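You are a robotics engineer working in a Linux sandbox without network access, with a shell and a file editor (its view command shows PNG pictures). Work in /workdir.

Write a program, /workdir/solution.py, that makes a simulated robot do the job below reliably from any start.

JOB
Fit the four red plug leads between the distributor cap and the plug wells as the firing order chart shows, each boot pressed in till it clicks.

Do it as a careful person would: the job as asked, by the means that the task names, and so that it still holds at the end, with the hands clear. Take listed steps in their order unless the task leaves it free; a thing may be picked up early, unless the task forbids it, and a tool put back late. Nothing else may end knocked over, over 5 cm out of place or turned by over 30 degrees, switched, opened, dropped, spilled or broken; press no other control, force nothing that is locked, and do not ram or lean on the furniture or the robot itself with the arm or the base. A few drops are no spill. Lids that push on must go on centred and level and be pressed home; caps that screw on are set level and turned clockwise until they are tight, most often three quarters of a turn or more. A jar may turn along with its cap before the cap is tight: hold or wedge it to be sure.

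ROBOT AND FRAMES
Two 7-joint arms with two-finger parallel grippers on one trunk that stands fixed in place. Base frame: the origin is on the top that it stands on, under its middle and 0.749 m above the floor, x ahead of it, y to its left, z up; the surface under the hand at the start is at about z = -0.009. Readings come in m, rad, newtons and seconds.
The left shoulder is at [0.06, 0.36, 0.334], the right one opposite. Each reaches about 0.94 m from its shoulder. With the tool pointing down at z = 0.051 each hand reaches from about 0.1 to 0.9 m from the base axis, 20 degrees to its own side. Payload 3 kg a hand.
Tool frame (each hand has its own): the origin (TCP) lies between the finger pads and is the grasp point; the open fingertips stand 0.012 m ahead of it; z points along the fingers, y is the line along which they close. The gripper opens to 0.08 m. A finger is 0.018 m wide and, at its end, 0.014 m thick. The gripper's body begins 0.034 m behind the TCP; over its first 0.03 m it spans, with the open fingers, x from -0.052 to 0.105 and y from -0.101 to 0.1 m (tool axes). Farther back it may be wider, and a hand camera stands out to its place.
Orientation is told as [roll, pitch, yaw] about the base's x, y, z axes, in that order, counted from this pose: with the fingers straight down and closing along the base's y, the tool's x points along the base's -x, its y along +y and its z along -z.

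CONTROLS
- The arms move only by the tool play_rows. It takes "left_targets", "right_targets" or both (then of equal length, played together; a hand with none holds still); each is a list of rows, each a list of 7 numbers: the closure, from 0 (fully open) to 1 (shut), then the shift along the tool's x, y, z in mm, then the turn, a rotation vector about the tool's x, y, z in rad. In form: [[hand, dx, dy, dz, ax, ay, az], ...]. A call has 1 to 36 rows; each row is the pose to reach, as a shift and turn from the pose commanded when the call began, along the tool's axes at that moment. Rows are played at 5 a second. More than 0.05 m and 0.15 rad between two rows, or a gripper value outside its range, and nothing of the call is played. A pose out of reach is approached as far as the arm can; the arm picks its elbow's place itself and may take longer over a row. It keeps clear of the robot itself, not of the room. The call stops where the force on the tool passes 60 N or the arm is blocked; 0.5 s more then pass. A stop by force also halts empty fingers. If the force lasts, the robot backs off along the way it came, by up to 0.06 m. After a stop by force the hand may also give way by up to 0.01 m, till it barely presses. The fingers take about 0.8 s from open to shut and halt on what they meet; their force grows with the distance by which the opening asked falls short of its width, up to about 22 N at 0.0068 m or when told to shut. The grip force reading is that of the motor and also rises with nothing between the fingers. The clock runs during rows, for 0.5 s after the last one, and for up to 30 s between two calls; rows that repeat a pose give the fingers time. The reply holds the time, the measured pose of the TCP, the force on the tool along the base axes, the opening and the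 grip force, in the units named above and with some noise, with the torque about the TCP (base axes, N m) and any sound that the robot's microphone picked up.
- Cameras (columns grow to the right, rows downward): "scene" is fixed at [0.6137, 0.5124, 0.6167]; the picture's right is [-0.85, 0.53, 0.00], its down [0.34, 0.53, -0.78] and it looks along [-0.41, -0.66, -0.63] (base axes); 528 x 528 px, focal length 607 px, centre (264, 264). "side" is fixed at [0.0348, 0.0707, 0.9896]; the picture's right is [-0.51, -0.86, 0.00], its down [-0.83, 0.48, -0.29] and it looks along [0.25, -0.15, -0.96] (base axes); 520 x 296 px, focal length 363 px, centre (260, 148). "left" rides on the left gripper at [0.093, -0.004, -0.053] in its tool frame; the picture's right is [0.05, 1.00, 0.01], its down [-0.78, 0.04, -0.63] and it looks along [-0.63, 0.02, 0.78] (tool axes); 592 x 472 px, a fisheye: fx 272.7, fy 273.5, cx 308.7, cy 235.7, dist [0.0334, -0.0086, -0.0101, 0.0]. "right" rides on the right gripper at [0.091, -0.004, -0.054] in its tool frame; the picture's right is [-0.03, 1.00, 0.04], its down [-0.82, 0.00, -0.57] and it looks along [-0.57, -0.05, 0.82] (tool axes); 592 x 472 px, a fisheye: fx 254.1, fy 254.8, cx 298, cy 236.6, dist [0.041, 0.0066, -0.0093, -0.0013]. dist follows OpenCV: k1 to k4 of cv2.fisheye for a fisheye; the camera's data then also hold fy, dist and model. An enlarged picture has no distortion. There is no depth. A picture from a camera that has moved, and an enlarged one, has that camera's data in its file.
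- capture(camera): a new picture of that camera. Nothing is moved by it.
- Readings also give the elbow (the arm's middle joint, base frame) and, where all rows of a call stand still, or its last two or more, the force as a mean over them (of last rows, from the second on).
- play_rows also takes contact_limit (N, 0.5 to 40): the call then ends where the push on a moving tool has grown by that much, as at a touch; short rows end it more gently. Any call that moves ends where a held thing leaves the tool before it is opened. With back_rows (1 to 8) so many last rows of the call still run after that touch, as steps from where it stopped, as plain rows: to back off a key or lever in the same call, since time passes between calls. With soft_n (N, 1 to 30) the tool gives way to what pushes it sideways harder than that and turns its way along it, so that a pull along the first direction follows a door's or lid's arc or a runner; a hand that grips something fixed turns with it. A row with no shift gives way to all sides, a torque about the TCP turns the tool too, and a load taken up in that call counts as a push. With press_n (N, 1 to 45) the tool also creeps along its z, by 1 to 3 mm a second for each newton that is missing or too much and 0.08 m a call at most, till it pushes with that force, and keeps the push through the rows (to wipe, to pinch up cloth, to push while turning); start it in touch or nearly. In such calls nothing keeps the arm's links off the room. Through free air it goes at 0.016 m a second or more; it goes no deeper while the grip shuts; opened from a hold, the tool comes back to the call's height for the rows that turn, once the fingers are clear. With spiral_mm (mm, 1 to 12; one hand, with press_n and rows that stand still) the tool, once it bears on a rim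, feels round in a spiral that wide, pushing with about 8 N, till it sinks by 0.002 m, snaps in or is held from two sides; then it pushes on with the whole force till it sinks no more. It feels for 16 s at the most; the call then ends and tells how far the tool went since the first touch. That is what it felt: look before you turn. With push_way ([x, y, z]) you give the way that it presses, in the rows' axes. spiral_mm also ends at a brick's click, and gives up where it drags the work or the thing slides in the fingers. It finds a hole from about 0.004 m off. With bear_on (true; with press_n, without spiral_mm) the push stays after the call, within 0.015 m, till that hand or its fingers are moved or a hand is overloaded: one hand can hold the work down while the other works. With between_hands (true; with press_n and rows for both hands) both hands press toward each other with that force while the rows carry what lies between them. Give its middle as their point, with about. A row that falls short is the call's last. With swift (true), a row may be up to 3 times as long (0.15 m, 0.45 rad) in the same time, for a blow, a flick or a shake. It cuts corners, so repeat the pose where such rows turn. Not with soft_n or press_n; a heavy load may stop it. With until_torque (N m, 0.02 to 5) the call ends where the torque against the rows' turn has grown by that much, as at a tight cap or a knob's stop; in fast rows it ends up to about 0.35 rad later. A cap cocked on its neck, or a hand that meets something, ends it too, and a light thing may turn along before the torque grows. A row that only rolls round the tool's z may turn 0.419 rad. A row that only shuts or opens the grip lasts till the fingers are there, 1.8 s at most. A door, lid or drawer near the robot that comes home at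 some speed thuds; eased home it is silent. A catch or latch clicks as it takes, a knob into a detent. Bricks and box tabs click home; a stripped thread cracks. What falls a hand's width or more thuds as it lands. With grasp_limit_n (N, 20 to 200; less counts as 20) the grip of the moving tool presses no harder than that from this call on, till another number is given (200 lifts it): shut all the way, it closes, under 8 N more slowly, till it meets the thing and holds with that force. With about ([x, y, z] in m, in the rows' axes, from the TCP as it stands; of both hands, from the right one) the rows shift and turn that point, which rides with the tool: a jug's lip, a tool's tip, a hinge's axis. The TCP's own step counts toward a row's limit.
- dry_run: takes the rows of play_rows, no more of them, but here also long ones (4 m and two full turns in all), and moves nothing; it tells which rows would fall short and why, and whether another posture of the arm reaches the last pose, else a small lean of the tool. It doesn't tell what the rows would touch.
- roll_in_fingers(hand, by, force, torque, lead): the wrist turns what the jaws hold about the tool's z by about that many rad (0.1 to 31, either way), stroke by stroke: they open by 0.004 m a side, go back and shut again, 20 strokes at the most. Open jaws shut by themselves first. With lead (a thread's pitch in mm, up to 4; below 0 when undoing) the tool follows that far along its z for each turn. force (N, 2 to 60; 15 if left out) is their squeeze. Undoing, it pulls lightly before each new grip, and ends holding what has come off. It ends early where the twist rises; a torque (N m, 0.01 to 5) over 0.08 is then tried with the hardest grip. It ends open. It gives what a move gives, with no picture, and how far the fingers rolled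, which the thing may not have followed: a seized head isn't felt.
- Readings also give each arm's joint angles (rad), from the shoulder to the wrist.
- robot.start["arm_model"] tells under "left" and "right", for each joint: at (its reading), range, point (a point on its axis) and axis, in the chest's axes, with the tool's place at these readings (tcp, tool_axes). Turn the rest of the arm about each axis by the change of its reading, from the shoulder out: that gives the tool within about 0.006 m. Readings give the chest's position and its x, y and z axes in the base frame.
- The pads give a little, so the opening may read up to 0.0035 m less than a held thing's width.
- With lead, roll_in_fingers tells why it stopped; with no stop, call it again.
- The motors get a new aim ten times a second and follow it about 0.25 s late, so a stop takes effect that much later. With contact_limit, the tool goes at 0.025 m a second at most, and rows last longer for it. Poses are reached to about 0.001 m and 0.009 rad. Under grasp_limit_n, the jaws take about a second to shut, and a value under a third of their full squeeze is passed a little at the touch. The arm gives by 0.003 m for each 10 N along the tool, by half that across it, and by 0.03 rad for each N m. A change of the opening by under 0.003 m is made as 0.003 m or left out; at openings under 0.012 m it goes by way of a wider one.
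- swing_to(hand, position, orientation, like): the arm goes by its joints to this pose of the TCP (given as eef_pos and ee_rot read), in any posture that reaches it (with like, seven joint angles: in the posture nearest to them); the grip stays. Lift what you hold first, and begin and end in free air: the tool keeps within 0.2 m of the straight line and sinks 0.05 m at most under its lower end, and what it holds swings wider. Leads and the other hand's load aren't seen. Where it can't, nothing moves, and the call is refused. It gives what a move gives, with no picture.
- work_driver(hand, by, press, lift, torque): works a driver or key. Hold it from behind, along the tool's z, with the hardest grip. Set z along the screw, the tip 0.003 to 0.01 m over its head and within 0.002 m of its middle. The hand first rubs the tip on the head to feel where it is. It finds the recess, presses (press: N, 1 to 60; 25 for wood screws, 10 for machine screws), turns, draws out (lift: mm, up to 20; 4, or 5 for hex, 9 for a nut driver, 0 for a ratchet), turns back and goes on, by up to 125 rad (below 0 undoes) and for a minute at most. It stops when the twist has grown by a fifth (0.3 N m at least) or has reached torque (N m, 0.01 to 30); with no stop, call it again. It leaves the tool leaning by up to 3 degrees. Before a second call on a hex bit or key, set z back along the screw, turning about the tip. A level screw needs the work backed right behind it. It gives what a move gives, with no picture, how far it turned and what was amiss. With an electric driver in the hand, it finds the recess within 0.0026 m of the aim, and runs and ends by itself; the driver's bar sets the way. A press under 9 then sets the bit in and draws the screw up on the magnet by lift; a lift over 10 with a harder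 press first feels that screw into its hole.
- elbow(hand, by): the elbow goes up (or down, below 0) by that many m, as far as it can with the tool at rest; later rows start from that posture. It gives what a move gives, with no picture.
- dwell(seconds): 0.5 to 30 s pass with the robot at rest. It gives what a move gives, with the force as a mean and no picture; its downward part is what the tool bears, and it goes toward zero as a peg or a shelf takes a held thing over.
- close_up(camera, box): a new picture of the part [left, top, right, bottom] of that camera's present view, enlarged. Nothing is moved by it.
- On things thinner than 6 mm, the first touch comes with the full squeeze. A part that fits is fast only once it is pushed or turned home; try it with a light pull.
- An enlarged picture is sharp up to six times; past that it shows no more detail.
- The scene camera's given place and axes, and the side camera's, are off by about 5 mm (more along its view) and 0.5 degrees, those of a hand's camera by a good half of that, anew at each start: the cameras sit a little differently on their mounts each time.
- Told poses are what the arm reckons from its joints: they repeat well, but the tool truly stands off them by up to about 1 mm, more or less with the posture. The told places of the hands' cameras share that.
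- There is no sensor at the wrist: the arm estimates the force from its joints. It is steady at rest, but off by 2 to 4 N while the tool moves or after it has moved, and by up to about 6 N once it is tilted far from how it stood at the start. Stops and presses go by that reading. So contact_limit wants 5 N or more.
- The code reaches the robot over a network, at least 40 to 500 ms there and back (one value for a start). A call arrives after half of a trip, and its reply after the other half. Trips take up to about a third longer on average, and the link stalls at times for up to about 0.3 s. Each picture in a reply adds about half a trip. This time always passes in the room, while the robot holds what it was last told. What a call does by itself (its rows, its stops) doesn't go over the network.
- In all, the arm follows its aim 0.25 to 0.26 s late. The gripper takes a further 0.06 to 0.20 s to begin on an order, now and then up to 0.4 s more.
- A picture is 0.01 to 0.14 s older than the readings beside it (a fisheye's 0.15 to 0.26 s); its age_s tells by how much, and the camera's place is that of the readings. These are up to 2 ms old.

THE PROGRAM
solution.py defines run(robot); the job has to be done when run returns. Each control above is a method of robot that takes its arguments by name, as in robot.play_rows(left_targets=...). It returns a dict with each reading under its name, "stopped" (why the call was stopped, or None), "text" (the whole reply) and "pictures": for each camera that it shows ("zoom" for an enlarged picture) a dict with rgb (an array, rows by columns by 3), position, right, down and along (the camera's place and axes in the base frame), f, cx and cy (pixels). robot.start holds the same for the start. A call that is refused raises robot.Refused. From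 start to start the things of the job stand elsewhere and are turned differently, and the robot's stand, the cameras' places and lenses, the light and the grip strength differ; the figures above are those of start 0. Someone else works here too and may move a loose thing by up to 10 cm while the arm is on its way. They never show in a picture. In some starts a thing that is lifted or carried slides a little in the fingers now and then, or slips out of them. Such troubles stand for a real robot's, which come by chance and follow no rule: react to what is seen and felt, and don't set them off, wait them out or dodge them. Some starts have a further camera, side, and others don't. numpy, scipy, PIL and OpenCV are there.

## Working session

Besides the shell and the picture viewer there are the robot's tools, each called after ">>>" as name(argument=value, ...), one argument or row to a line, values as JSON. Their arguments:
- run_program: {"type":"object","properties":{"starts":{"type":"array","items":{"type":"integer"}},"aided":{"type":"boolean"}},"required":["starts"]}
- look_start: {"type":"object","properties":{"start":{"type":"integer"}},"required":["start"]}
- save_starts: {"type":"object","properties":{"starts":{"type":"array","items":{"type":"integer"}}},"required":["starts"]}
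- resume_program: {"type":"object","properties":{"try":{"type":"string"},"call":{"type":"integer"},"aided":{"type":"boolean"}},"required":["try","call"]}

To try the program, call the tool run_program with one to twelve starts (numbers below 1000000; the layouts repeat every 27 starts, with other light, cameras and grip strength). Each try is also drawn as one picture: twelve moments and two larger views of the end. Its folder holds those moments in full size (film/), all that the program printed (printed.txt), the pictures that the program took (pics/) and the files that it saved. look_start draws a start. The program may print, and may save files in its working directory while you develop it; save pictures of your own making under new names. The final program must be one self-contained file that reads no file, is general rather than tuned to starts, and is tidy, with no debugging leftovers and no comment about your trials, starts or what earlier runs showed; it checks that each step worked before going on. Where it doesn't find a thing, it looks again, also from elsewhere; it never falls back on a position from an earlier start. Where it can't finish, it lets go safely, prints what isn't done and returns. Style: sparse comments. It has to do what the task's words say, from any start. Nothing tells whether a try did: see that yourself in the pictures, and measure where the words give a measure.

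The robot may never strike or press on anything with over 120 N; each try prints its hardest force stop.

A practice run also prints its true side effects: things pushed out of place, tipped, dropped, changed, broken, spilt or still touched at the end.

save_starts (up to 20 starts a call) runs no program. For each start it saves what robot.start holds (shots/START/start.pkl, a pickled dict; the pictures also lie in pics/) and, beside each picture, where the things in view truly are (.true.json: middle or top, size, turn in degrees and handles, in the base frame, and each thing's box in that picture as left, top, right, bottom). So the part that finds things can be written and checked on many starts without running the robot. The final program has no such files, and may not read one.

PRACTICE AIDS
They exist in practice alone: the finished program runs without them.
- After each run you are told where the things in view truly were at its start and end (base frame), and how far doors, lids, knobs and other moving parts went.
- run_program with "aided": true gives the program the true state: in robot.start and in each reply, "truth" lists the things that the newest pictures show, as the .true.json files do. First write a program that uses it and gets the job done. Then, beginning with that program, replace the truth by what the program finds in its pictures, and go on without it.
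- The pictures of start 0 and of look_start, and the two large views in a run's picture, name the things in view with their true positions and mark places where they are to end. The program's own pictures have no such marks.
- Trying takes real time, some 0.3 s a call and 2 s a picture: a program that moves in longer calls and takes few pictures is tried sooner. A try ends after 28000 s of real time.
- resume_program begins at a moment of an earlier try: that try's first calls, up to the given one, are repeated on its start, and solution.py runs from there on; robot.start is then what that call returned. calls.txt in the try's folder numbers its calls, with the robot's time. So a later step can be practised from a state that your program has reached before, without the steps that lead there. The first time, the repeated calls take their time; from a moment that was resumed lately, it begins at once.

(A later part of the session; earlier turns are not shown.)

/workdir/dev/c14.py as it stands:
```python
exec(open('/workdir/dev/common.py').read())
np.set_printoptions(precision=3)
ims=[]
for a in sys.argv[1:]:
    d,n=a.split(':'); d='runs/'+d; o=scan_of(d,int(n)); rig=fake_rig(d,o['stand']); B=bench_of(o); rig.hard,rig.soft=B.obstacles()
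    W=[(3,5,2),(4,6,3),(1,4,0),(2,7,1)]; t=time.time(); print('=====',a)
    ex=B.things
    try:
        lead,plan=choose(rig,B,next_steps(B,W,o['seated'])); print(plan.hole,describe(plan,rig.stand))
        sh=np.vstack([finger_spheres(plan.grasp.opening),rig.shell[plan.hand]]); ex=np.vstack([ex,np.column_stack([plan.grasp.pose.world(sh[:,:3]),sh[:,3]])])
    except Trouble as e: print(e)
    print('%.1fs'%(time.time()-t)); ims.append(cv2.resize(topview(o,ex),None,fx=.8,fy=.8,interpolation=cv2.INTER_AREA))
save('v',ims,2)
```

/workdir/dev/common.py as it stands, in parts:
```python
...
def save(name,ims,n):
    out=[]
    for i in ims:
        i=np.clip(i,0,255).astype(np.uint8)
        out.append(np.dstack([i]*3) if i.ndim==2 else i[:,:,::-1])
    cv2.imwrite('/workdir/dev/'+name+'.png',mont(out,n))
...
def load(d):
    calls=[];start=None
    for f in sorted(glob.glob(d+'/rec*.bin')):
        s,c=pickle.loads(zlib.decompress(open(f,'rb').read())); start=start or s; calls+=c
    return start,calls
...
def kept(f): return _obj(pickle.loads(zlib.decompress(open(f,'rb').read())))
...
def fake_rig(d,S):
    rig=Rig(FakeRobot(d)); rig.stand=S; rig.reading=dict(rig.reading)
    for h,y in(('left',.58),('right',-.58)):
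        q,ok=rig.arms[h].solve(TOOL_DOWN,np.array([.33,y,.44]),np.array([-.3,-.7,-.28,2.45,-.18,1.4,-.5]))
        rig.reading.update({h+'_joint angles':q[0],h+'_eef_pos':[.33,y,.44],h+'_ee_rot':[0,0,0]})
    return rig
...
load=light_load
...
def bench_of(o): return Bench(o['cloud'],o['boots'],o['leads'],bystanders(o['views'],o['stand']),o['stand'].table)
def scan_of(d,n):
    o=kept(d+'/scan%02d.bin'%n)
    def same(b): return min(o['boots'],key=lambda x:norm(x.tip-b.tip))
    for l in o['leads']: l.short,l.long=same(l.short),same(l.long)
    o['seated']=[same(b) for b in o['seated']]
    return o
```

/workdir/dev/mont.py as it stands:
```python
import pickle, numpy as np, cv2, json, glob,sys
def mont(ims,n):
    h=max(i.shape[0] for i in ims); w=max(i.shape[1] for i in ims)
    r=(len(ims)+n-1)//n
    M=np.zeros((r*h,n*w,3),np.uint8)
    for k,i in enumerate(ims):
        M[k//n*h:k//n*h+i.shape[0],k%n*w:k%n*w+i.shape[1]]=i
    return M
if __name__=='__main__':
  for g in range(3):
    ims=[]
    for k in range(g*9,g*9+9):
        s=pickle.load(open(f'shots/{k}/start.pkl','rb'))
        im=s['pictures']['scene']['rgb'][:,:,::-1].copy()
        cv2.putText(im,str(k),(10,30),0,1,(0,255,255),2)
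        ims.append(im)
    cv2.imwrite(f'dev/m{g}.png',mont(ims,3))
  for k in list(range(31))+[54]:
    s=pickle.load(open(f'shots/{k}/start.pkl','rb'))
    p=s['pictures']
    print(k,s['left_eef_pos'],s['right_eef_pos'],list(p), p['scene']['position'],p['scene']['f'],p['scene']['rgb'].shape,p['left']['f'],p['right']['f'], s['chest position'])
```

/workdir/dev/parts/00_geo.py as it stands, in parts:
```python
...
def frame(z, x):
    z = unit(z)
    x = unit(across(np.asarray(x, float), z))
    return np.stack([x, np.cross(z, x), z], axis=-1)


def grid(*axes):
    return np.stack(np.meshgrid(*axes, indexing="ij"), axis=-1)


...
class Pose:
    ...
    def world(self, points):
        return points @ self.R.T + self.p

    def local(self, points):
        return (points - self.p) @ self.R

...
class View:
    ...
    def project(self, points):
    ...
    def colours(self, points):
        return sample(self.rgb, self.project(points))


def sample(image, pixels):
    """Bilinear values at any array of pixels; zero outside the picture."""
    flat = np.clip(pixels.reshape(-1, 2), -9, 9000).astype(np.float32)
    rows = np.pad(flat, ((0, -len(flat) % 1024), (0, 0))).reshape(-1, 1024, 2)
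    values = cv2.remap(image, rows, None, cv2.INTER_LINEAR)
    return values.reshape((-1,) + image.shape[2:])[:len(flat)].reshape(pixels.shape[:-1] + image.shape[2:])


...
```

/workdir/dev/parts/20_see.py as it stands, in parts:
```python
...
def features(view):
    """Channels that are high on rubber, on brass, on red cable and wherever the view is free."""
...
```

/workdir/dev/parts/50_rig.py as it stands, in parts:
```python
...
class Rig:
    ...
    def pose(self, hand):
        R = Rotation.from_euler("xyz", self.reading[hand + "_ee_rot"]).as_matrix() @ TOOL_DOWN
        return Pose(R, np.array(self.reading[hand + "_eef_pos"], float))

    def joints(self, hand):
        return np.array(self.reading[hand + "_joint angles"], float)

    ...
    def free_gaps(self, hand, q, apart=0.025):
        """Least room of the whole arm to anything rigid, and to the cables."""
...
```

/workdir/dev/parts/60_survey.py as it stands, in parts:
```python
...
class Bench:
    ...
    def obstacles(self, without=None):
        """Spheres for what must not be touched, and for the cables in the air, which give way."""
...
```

```bash
cd /workdir; grep -E "^(PLAN|WIDTH|PRE |  plan|  shift|SCAN (3|4|17))" runs/012_start0/dbg.txt | sed 's/  */ /g' | cut -c1-150 | awk '/^SCAN 3/{p=1} /^SCAN 4/{p=0} p||/^(PLAN|WIDTH|PRE)/' | head -70; cat > dev/c18.py <<'EOF'
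exec(open('/workdir/dev/common.py').read())
np.set_printoptions(precision=3)
for a in sys.argv[1:]:
    d,n,k0,k1=a.split(':'); d='runs/'+d; o=scan_of(d,int(n)); rig=fake_rig(d,o['stand']); B=bench_of(o); rig.hard,rig.soft=B.obstacles()
    for k in range(int(k0),int(k1)+1):
        n,kw,r=rig.robot.calls[k-1]
        if isinstance(r,str) or n not in('swing_to','play_rows'): continue
        h=kw.get('hand') or ('left' if 'left_targets' in kw else 'right')
        rig.reading=[c[2] for c in rig.robot.calls[:k-1] if c[0] in('swing_to','play_rows') and not isinstance(c[2],str)][-1]
        g=rig.free_gaps(h,np.linspace(rig.joints(h),kw.get('like',r[h+'_joint angles']),40)); print(a,k,h,(g.min(axis=0)*1000).round(),g.argmin(axis=0))
EOF
python3 dev/c18.py 012_start21:8:412:422 012_start22:10:334:336; python3 dev/c14.py 012_start0:3 012_start0:17 012_start3:17 012_start22:1 | grep -v "^  plan"
```

```text
PLAN 0 h5 short [-0.186 0.206 0.009] [ 0.15 0.99 -0.01] l c2.1 g0.2 sl50 ro0 sk0 az-12 #48
PRE 0.81 [-0.5 -0.3 0.1] [ 0.0131 -0.0026 0.0403]
WIDTH -0.0014884760925597228 0.015688476092559724
PLAN 1 h2 long [-0.108 -0.145 0.037] [-0.36 -0.61 -0.71] r c9.4 g1.2 sl50 ro11 sk-15 az70 #94
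PRE 0.80 [ 1.3 -0.4 0.2] [-0.0228 0.0067 0.0061]
WIDTH -0.0016145651967760487 0.02031456519677605
PLAN 2 h6 short [-0.057 0.315 0.008] [0.52 0.85 0.04] l c2.4 g0.2 sl50 ro0 sk0 az-6 #144
PRE 0.86 [-1. -0.4 0.1] [ 0.0211 -0.0137 0.0108]
WIDTH -0.0014884760925597228 0.015688476092559724
SCAN 3 l0.75 s0.75 l0.72 s0.67 l0.67 [(5, 2, 0.393, 0), (None, None, 0.393, 0), (None, None, 0.391, 0)]
PLAN 4 hNone long [-0.14 -0.101 0.011] [-0.49 -0.87 -0.05] l c5.4 g2.6 sl70 ro2 sk-50 az-153 #208
PRE 0.78 [0.1 1.2 0.2] [-0.0489 0.0294 0.0944]
WIDTH 0.015185434803223947 0.02031456519677605
PLAN 11 hNone long [-0.141 -0.105 0.011] [-0.47 -0.88 -0.01] l c5.3 g2.6 sl70 ro0 sk-50 az-156 #346
PRE 0.78 [-0.3 1.4 0. ] [-0.0359 0.0218 0.0595]
WIDTH 0.015185434803223947 0.02031456519677605
PLAN 12 hNone long [-0.141 -0.109 0.012] [-0.43 -0.9 -0.02] r c7.1 g4.1 sl69 ro17 sk66 az-65 #376
WIDTH -0.0008000000000000004 0.007
PLAN 14 hNone long [-0.197 -0.077 0.018] [-0.34 -0.93 0.12] l c6.9 g4.0 sl110 ro0 sk67 az17 #431
WIDTH -0.0008000000000000004 0.007
PLAN 15 h3 long [-0.223 -0.068 0.022] [-0.78 -0.62 0.09] l c5.5 g2.7 sl50 ro6 sk-15 az-12 #468
PRE 0.80 [-1. -0.6 -0.2] [0.0009 0.0008 0.0133]
WIDTH -0.0009145651967760494 0.02031456519677605
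PLAN 16 h4 short [-0.238 0.299 0.007] [0.05 1. 0.05] r c2.3 g0.4 sl64 ro0 sk0 az-57 #514
PRE 0.88 [ 0.3 -0.4 0.1] [ 0.008 0.0007 -0.0312]
WIDTH -0.0017884760925597244 0.015688476092559724
PLAN 17 h0 long [-0.062 -0.181 0.036] [-0.23 -0.72 -0.66] l c7.2 g1.8 sl50 ro-11 sk0 az-22 #561
PRE 0.72 [0. 1.6 1. ] [-0.0247 0.0027 0.0062]
WIDTH -0.02031456519677605 0.02031456519677605
012_start21:8:412:422 412 right [34. 62.] [39  0]
012_start21:8:412:422 413 right [34. 62.] [2 0]
012_start21:8:412:422 415 right [ 57. -14.] [ 0 22]
012_start21:8:412:422 417 right [ 33. -15.] [25 21]
012_start21:8:412:422 419 right [32. 21.] [39  0]
012_start21:8:412:422 421 right [32. 62.] [0 0]
012_start21:8:412:422 422 right [32. 27.] [ 0 35]
012_start22:10:334:336 334 right [51. 62.] [39  0]
012_start22:10:334:336 335 right [41. -6.] [29 36]
012_start22:10:334:336 336 right [ 52. -13.] [ 0 16]
===== 012_start0:3
no way to take the next boot
0.0s
===== 012_start0:17
0 l c7.3 g1.8 sl50 ro-11 sk0 az-22
3.3s
===== 012_start3:17
no way to take the next boot
0.0s
===== 012_start22:1
no way to take the next boot
0.0s
```

```bash
cd /workdir; for s in 0 3 22; do grep -E "^(links|SCAN)" runs/012_start$s/dbg.txt | sed 's/None/-/g' | grep -B1 -E "^SCAN (1|3|5|17) " | cut -c1-190; done; grep -A22 "^PLAN 17" runs/012_start0/dbg.txt | sed 's/  */ /g' | cut -c1-200
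```

```text
links [[1.0, 1.0, 0.02, 1.0], [1.0, 1.0, 1.0, 0.17], [1.0, 0.02, 1.0, 1.0], [0.27, 1.0, 1.0, 1.0]] 0.3920083471435142
SCAN 1 l0.73 l0.69 s0.67 s0.67 s0.66 l0.60 l0.56 [(5, -, 0.396, 0), (-, -, 0.392, 0), (-, -, 0.392, 0), (-, -, 0.391, 5)]
--
links [[0.02, 1.0, 1.0, 1.0], [1.0, 1.0, 1.0, 1.0], [1.0, 1.0, 0.13, 1.0], [1.0, 1.0, 1.0, 0.02]] 0.3925381267268739
SCAN 3 l0.75 s0.75 l0.72 s0.67 l0.67 [(5, 2, 0.393, 0), (-, -, 0.393, 0), (-, -, 0.391, 0)]
--
links [[0.02, 1.0, 1.0, 1.0], [1.0, 1.0, 1.0, 1.0], [1.0, 1.0, 0.1, 1.0], [1.0, 1.0, 1.0, 0.02]] 0.3926036830284474
SCAN 5 l0.76 l0.73 s0.72 l0.67 s0.67 [(5, 2, 0.394, 0), (-, -, 0.393, 0), (-, -, 0.392, 0)]
--
links [[0.06, 1.0, 1.0, 1.0], [1.0, 0.13, 1.0, 1.0], [1.0, 1.0, 1.0, 0.03], [1.0, 1.0, 0.08, 1.0]] 0.3948480176737116
SCAN 17 l0.74 l0.54 s0.44 [(5, 2, 0.395, 0), (6, 3, 0.396, 2), (4, -, 0.394, 0), (-, -, 0.39, 0)]
links [[1.0, 1.0, 1.0, 0.05], [1.0, 0.17, 1.0, 1.0], [0.14, 1.0, 1.0, 1.0]] 0.3924673505824067
SCAN 1 l0.74 l0.73 l0.71 l0.66 s0.61 s0.59 [(5, -, 0.393, 0), (-, -, 0.392, 0), (-, -, 0.392, 0)]
--
links [[0.09, 1.0, 1.0], [1.0, 1.0, 1.0], [1.0, 1.0, 0.1], [1.0, 0.22, 1.0]] 0.3934165903780459
SCAN 17 l0.72 s0.71 l0.71 s0.68 [(5, 2, 0.395, 0), (-, -, 0.393, 0), (-, -, 0.394, 0)]
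links [[1.0, 1.0, 1.0, 1.0], [1.0, 0.13, 1.0, 1.0], [0.12, 1.0, 1.0, 1.0], [1.0, 1.0, 0.09, 1.0]] 0.3910240267136717
SCAN 1 s0.67 s0.66 l0.65 l0.63 l0.60 s0.54 l0.39 [(-, -, 0.39, 0), (-, -, 0.391, 0), (-, -, 0.392, 0)]
--
links [[0.03, 1.0, 1.0, 1.0], [1.0, 1.0, 0.07, 1.0], [1.0, 0.08, 1.0, 1.0], [1.0, 1.0, 1.0, 0.06]] 0.3929668152545022
SCAN 3 l0.66 l0.65 s0.63 s0.63 l0.61 s0.52 [(5, 2, 0.393, 0), (-, -, 0.395, 0), (-, -, 0.393, 0), (-, -, 0.393, 0)]
--
links [[0.04, 1.0, 1.0, 1.0], [1.0, 1.0, 1.0, 0.13], [1.0, 0.1, 1.0, 1.0], [1.0, 1.0, 0.12, 1.0]] 0.39293613395868077
SCAN 5 l0.65 s0.64 l0.64 s0.63 s0.62 l0.61 [(5, 2, 0.393, 0), (-, -, 0.393, 0), (-, -, 0.393, 0), (-, -, 0.393, 0)]
PLAN 17 h0 long [-0.062 -0.181 0.036] [-0.23 -0.72 -0.66] l c7.2 g1.8 sl50 ro-11 sk0 az-22 #561
#562 swing_to right 1224.7 [0.3297, -0.5803, 0.4402] F [-0.9, 1.1, 0.3] w 0.06 q [-0.39 -0.69 -0.22 2.41 -0.14 1.41 -0.55] dq 0.01
#563 play_rows left 1226.3 [0.4817, 0.0907, 0.3745] F [1.1, 0.0, 1.1] w 0.0334 q [0.36 0.23 0.04 1.67 0.37 1.88 0.35] 
#564 swing_to left 1232.2 [0.4094, -0.2606, 0.459] F [0.6, 2.0, 0.5] w 0.0334 q [ 0.52 0.61 0.9 1.1 -0.57 1.52 -2.52] dq 0.06
#565 swing_to left 1234.6 [0.302, -0.2976, 0.0915] F [1.1, 1.5, 1.9] w 0.0334 q [ 0.61 0.93 0.78 1.61 -1.04 0.91 -3.37] dq 0.01
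#566 close_up left [208, 131, 400, 322]
PRE 0.72 [0. 1.6 1. ] [-0.0247 0.0027 0.0062]
#567 play_rows left 1237.7 [0.3081, -0.3, 0.0569] F [-1.4, 3.3, 7.3] w 0.0329 q [ 0.63 1. 0.74 1.58 -1.07 0.87 -3.35] 
#568 play_rows left 1240.2 [0.3124, -0.3023, 0.0344] F [-2.8, 1.4, 7.3] w 0.0329 q [ 0.65 1.05 0.71 1.54 -1.09 0.85 -3.36] 
#569 play_rows left 1242.0 [0.3141, -0.3008, 0.0324] F [0.8, 1.8, 1.9] w 0.0 q [ 0.65 1.05 0.71 1.53 -1.08 0.86 -3.36] 
WIDTH -0.02031456519677605 0.02031456519677605
#570 play_rows left 1243.9 [0.3078, -0.3021, 0.0316] F [-7.3, 2.0, 0.7] w 0.0312 q [ 0.66 1.05 0.72 1.54 -1.08 0.85 -3.36] 
#571 play_rows left 1246.8 [0.3124, -0.3121, 0.0655] F [1.8, 2.4, -0.9] w 0.0331 q [ 0.66 1.02 0.74 1.51 -1.04 0.91 -3.39] 
#572 play_rows left 1248.7 [0.3125, -0.312, 0.0654] F [1.6, 2.4, -0.9] w 0.06 q [ 0.66 1.02 0.74 1.51 -1.04 0.91 -3.39] 
#573 play_rows left 1252.6 [0.314, -0.326, 0.1236] F [0.2, 3.1, -0.1] w 0.06 q [ 0.65 0.96 0.8 1.47 -0.98 1. -3.44] 
TROUBLE the fingers did not close on the lead
#574 swing_to left 1255.0 [0.3398, -0.344, 0.2469] F [1.3, 0.8, 0.7] w 0.06 q [ 0.66 0.87 0.86 1.28 -0.85 1.21 -3.59] dq 0.01
#575 swing_to left 1258.5 [0.6111, 0.1897, 0.3792] F [0.0, 1.1, -2.0] w 0.06 q [ 0.07 0.1 0.38 1.85 -0.47 1.31 -2.09] dq 0.01
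#576 swing_to left 1261.8 [0.3294, 0.5798, 0.44] F [1.4, 0.8, 0.7] w 0.06 q [-0.52 -0.68 -0.12 2.42 -0.08 1.4 -0.6 ] dq 0.01
cpu 265.644093929
```

View /workdir/dev/v.png

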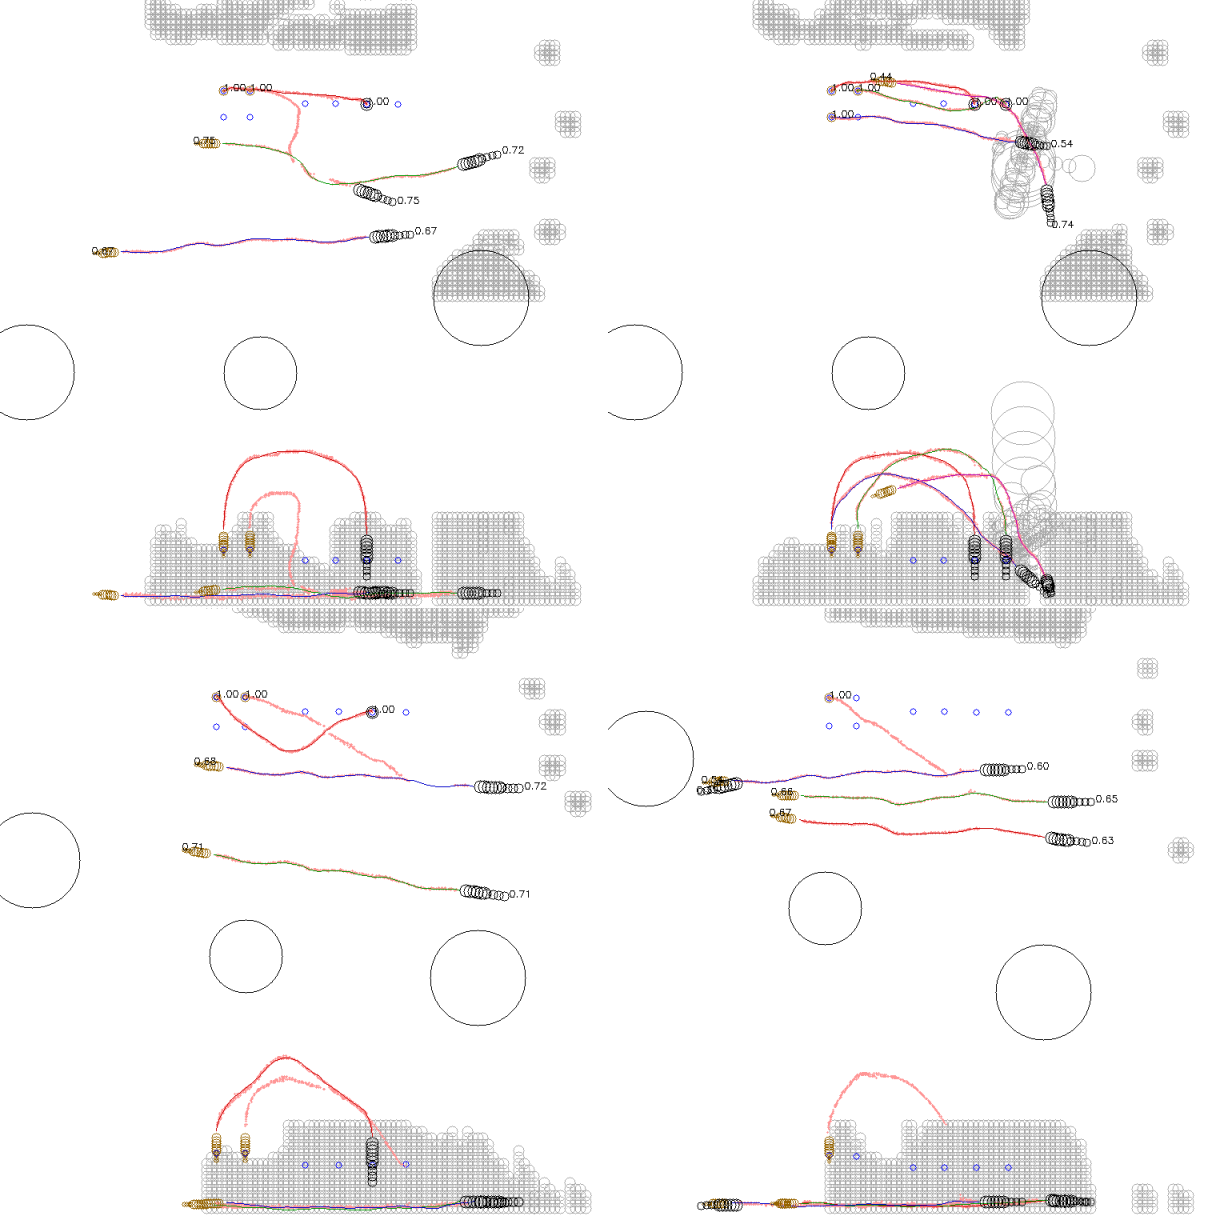

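```bash
cd /workdir; cat > dev/c19.py <<'EOF'
exec(open('/workdir/dev/common.py').read())
def crop(v,c,R,size):
    A=frame(c-v.pose.p,v.pose.R[:,0]); g=np.linspace(-R,R,size); P=c+grid(g,g)[...,::-1]@A[:,:2].T
    im=255*(np.clip(v.colours(P),0,255)/255)**.7; m=sample(features(v),v.project(P))[...,3]
    im[...,2]+=60*(m<.9); return im
if __name__=='__main__':
  ims=[]
  for a in sys.argv[1:]:
    d,n,p,R=a.split(':'); o=scan_of('runs/'+d,int(n)); c=o['stand'].pose.world(np.array(eval(p)))
    row=[crop(v,c,float(R),200) for v in o['views']]; ims+=row+[row[0]*0]*(-len(row)%6)
    print([o['stand'].pose.local(v.pose.p).round(2).tolist() for v in o['views']])
  save('v',ims,6)
EOF
python3 dev/c19.py "012_start22:1:-.14,-.08,.07:.09" "012_start3:17:-.13,-.13,.07:.09" "012_start0:0:-.12,0,.01:.22" "012_start0:2:-.12,0,.01:.22" "012_start0:3:-.1,0,.01:.12"
```

```text
[[-0.2, -0.04, 0.48], [-0.05, 0.27, 0.48], [0.1, 0.2, 0.48], [0.2, 0.12, 0.46]]
[[-0.23, -0.08, 0.46], [-0.17, 0.26, 0.47], [0.0, 0.26, 0.47], [0.12, 0.21, 0.46]]
[[-0.17, -0.17, 0.46], [-0.02, -0.13, 0.48], [0.14, -0.11, 0.47], [-0.26, 0.18, 0.47], [-0.11, 0.19, 0.45], [0.03, 0.23, 0.47]]
[[-0.26, 0.19, 0.47], [-0.12, 0.2, 0.48], [0.01, 0.22, 0.47], [-0.19, -0.16, 0.48], [-0.03, -0.11, 0.46], [0.15, -0.12, 0.46]]
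[[-0.27, 0.19, 0.48], [-0.13, 0.2, 0.47], [0.02, 0.25, 0.47], [-0.17, -0.16, 0.47], [-0.03, -0.14, 0.46], [0.13, -0.12, 0.49]]
```

View /workdir/dev/v.png

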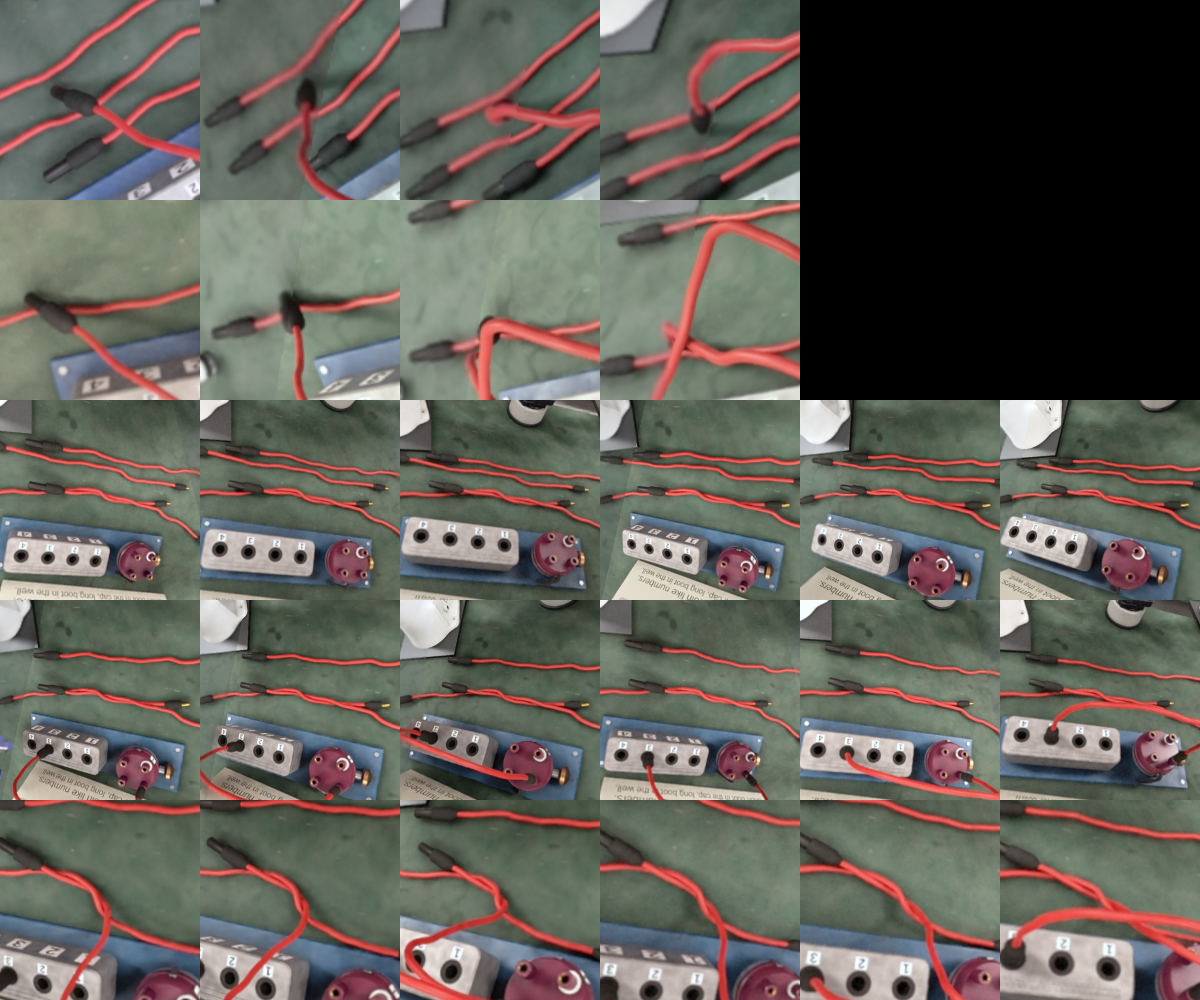

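```bash
cd /workdir; python3 - <<'EOF'
import json,glob
for s in (0,27,54,1,28,2,29):
    B={}
    for f in glob.glob('shots/%d/pics/*.true.json'%s):
        for t in json.load(open(f))['things']:
            if 'boot' in t['name']: B[tuple(t['centre'])]=t['name'][0]
    print(s,sorted(B)[:8])
EOF
ls runs/009_start1 runs/007_start1 | tr '\n' ' '; cat > dev/c20.py <<'EOF'
exec(open('/workdir/dev/common.py').read())
ims=[]
for a in sys.argv[1:]:
    d,n=a.split(':'); o=kept('runs/%s/scan%02d.bin'%(d,int(n))); S=o['stand']
    P=S.pose.world(grid(np.arange(-.03,-.3,-.0012),np.arange(.36,-.33,-.0012),[.006])[:,:,0])
    vs=sorted(o['views'],key=lambda v:abs(S.pose.local(v.pose.p)[0]+.13)); l=[v for v in vs if v.camera=='left'][0]; r=[v for v in vs if v.camera=='right'][0]
    im=np.where((S.pose.local(P)[...,1]>.04)[...,None],l.colours(P),r.colours(P)); im=np.ascontiguousarray(im)
    cv2.putText(im,a,(3,12),0,.45,(255,255,0),1); ims.append(im)
save('v',ims,2)
EOF
python3 dev/c20.py 012_start0:0 012_start1:0 009_start2:0 012_start3:0 012_start10:0 009_start13:0 009_start15:0 012_start16:0 009_start26:0 012_start9:0
```

```text
0 [(0.178, -0.238, 0.001), (0.182, -0.342, 0.001), (0.225, 0.207, -0.001), (0.254, 0.1, -0.001), (0.26, -0.232, 0.01), (0.285, -0.395, 0.001), (0.295, 0.047, -0.001), (0.4, 0.185, -0.001)]
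27 [(0.178, -0.238, 0.001), (0.181, -0.342, 0.001), (0.225, 0.207, -0.001), (0.254, 0.1, -0.001), (0.281, -0.24, 0.002), (0.295, -0.401, 0.001), (0.295, 0.041, -0.001), (0.379, 0.189, -0.001)]
54 [(0.178, -0.238, 0.001), (0.182, -0.342, 0.001), (0.225, 0.207, -0.001), (0.254, 0.1, -0.001), (0.265, -0.242, 0.01), (0.292, 0.038, -0.001), (0.295, -0.403, 0.001), (0.374, 0.188, -0.001)]
1 [(0.143, -0.084, 0.006), (0.19, 0.361, 0.004), (0.206, -0.083, 0.006), (0.227, 0.244, 0.004), (0.274, -0.198, 0.006), (0.318, -0.233, 0.006), (0.334, 0.346, 0.004), (0.337, 0.214, 0.004)]
28 [(0.143, -0.084, 0.006), (0.19, 0.361, 0.004), (0.205, -0.083, 0.006), (0.233, 0.244, 0.004), (0.274, -0.198, 0.006), (0.318, -0.233, 0.006), (0.335, 0.346, 0.004), (0.337, 0.214, 0.004)]
2 [(0.096, 0.091, 0.001), (0.136, 0.161, 0.001), (0.203, 0.29, 0.001), (0.214, -0.351, 0.004), (0.227, -0.167, 0.004), (0.235, 0.183, 0.001), (0.304, -0.256, 0.004), (0.352, -0.26, 0.004)]
29 [(0.096, 0.091, 0.001), (0.134, 0.159, 0.001), (0.203, 0.29, 0.001), (0.214, -0.351, 0.004), (0.227, -0.166, 0.004), (0.235, 0.183, 0.001), (0.304, -0.256, 0.004), (0.352, -0.259, 0.004)]
runs/007_start1: calls.txt film film.png log.pkl pics printed.txt solution.py start.pkl  runs/009_start1: boots.bin calls.txt data.bin dbg.txt film film.png pics printed.txt rec00.bin rec01.bin solution.py Traceback (most recent call last):
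  File "/workdir/dev/c20.py", line 4, in <module>
    d,n=a.split(':'); o=kept('runs/%s/scan%02d.bin'%(d,int(n))); S=o['stand']
                        ~~~~^^^^^^^^^^^^^^^^^^^^^^^^^^^^^^^^^^^
  File "<string>", line 29, in kept
FileNotFoundError: [Errno 2] No such file or directory: 'runs/009_start2/scan00.bin'
```

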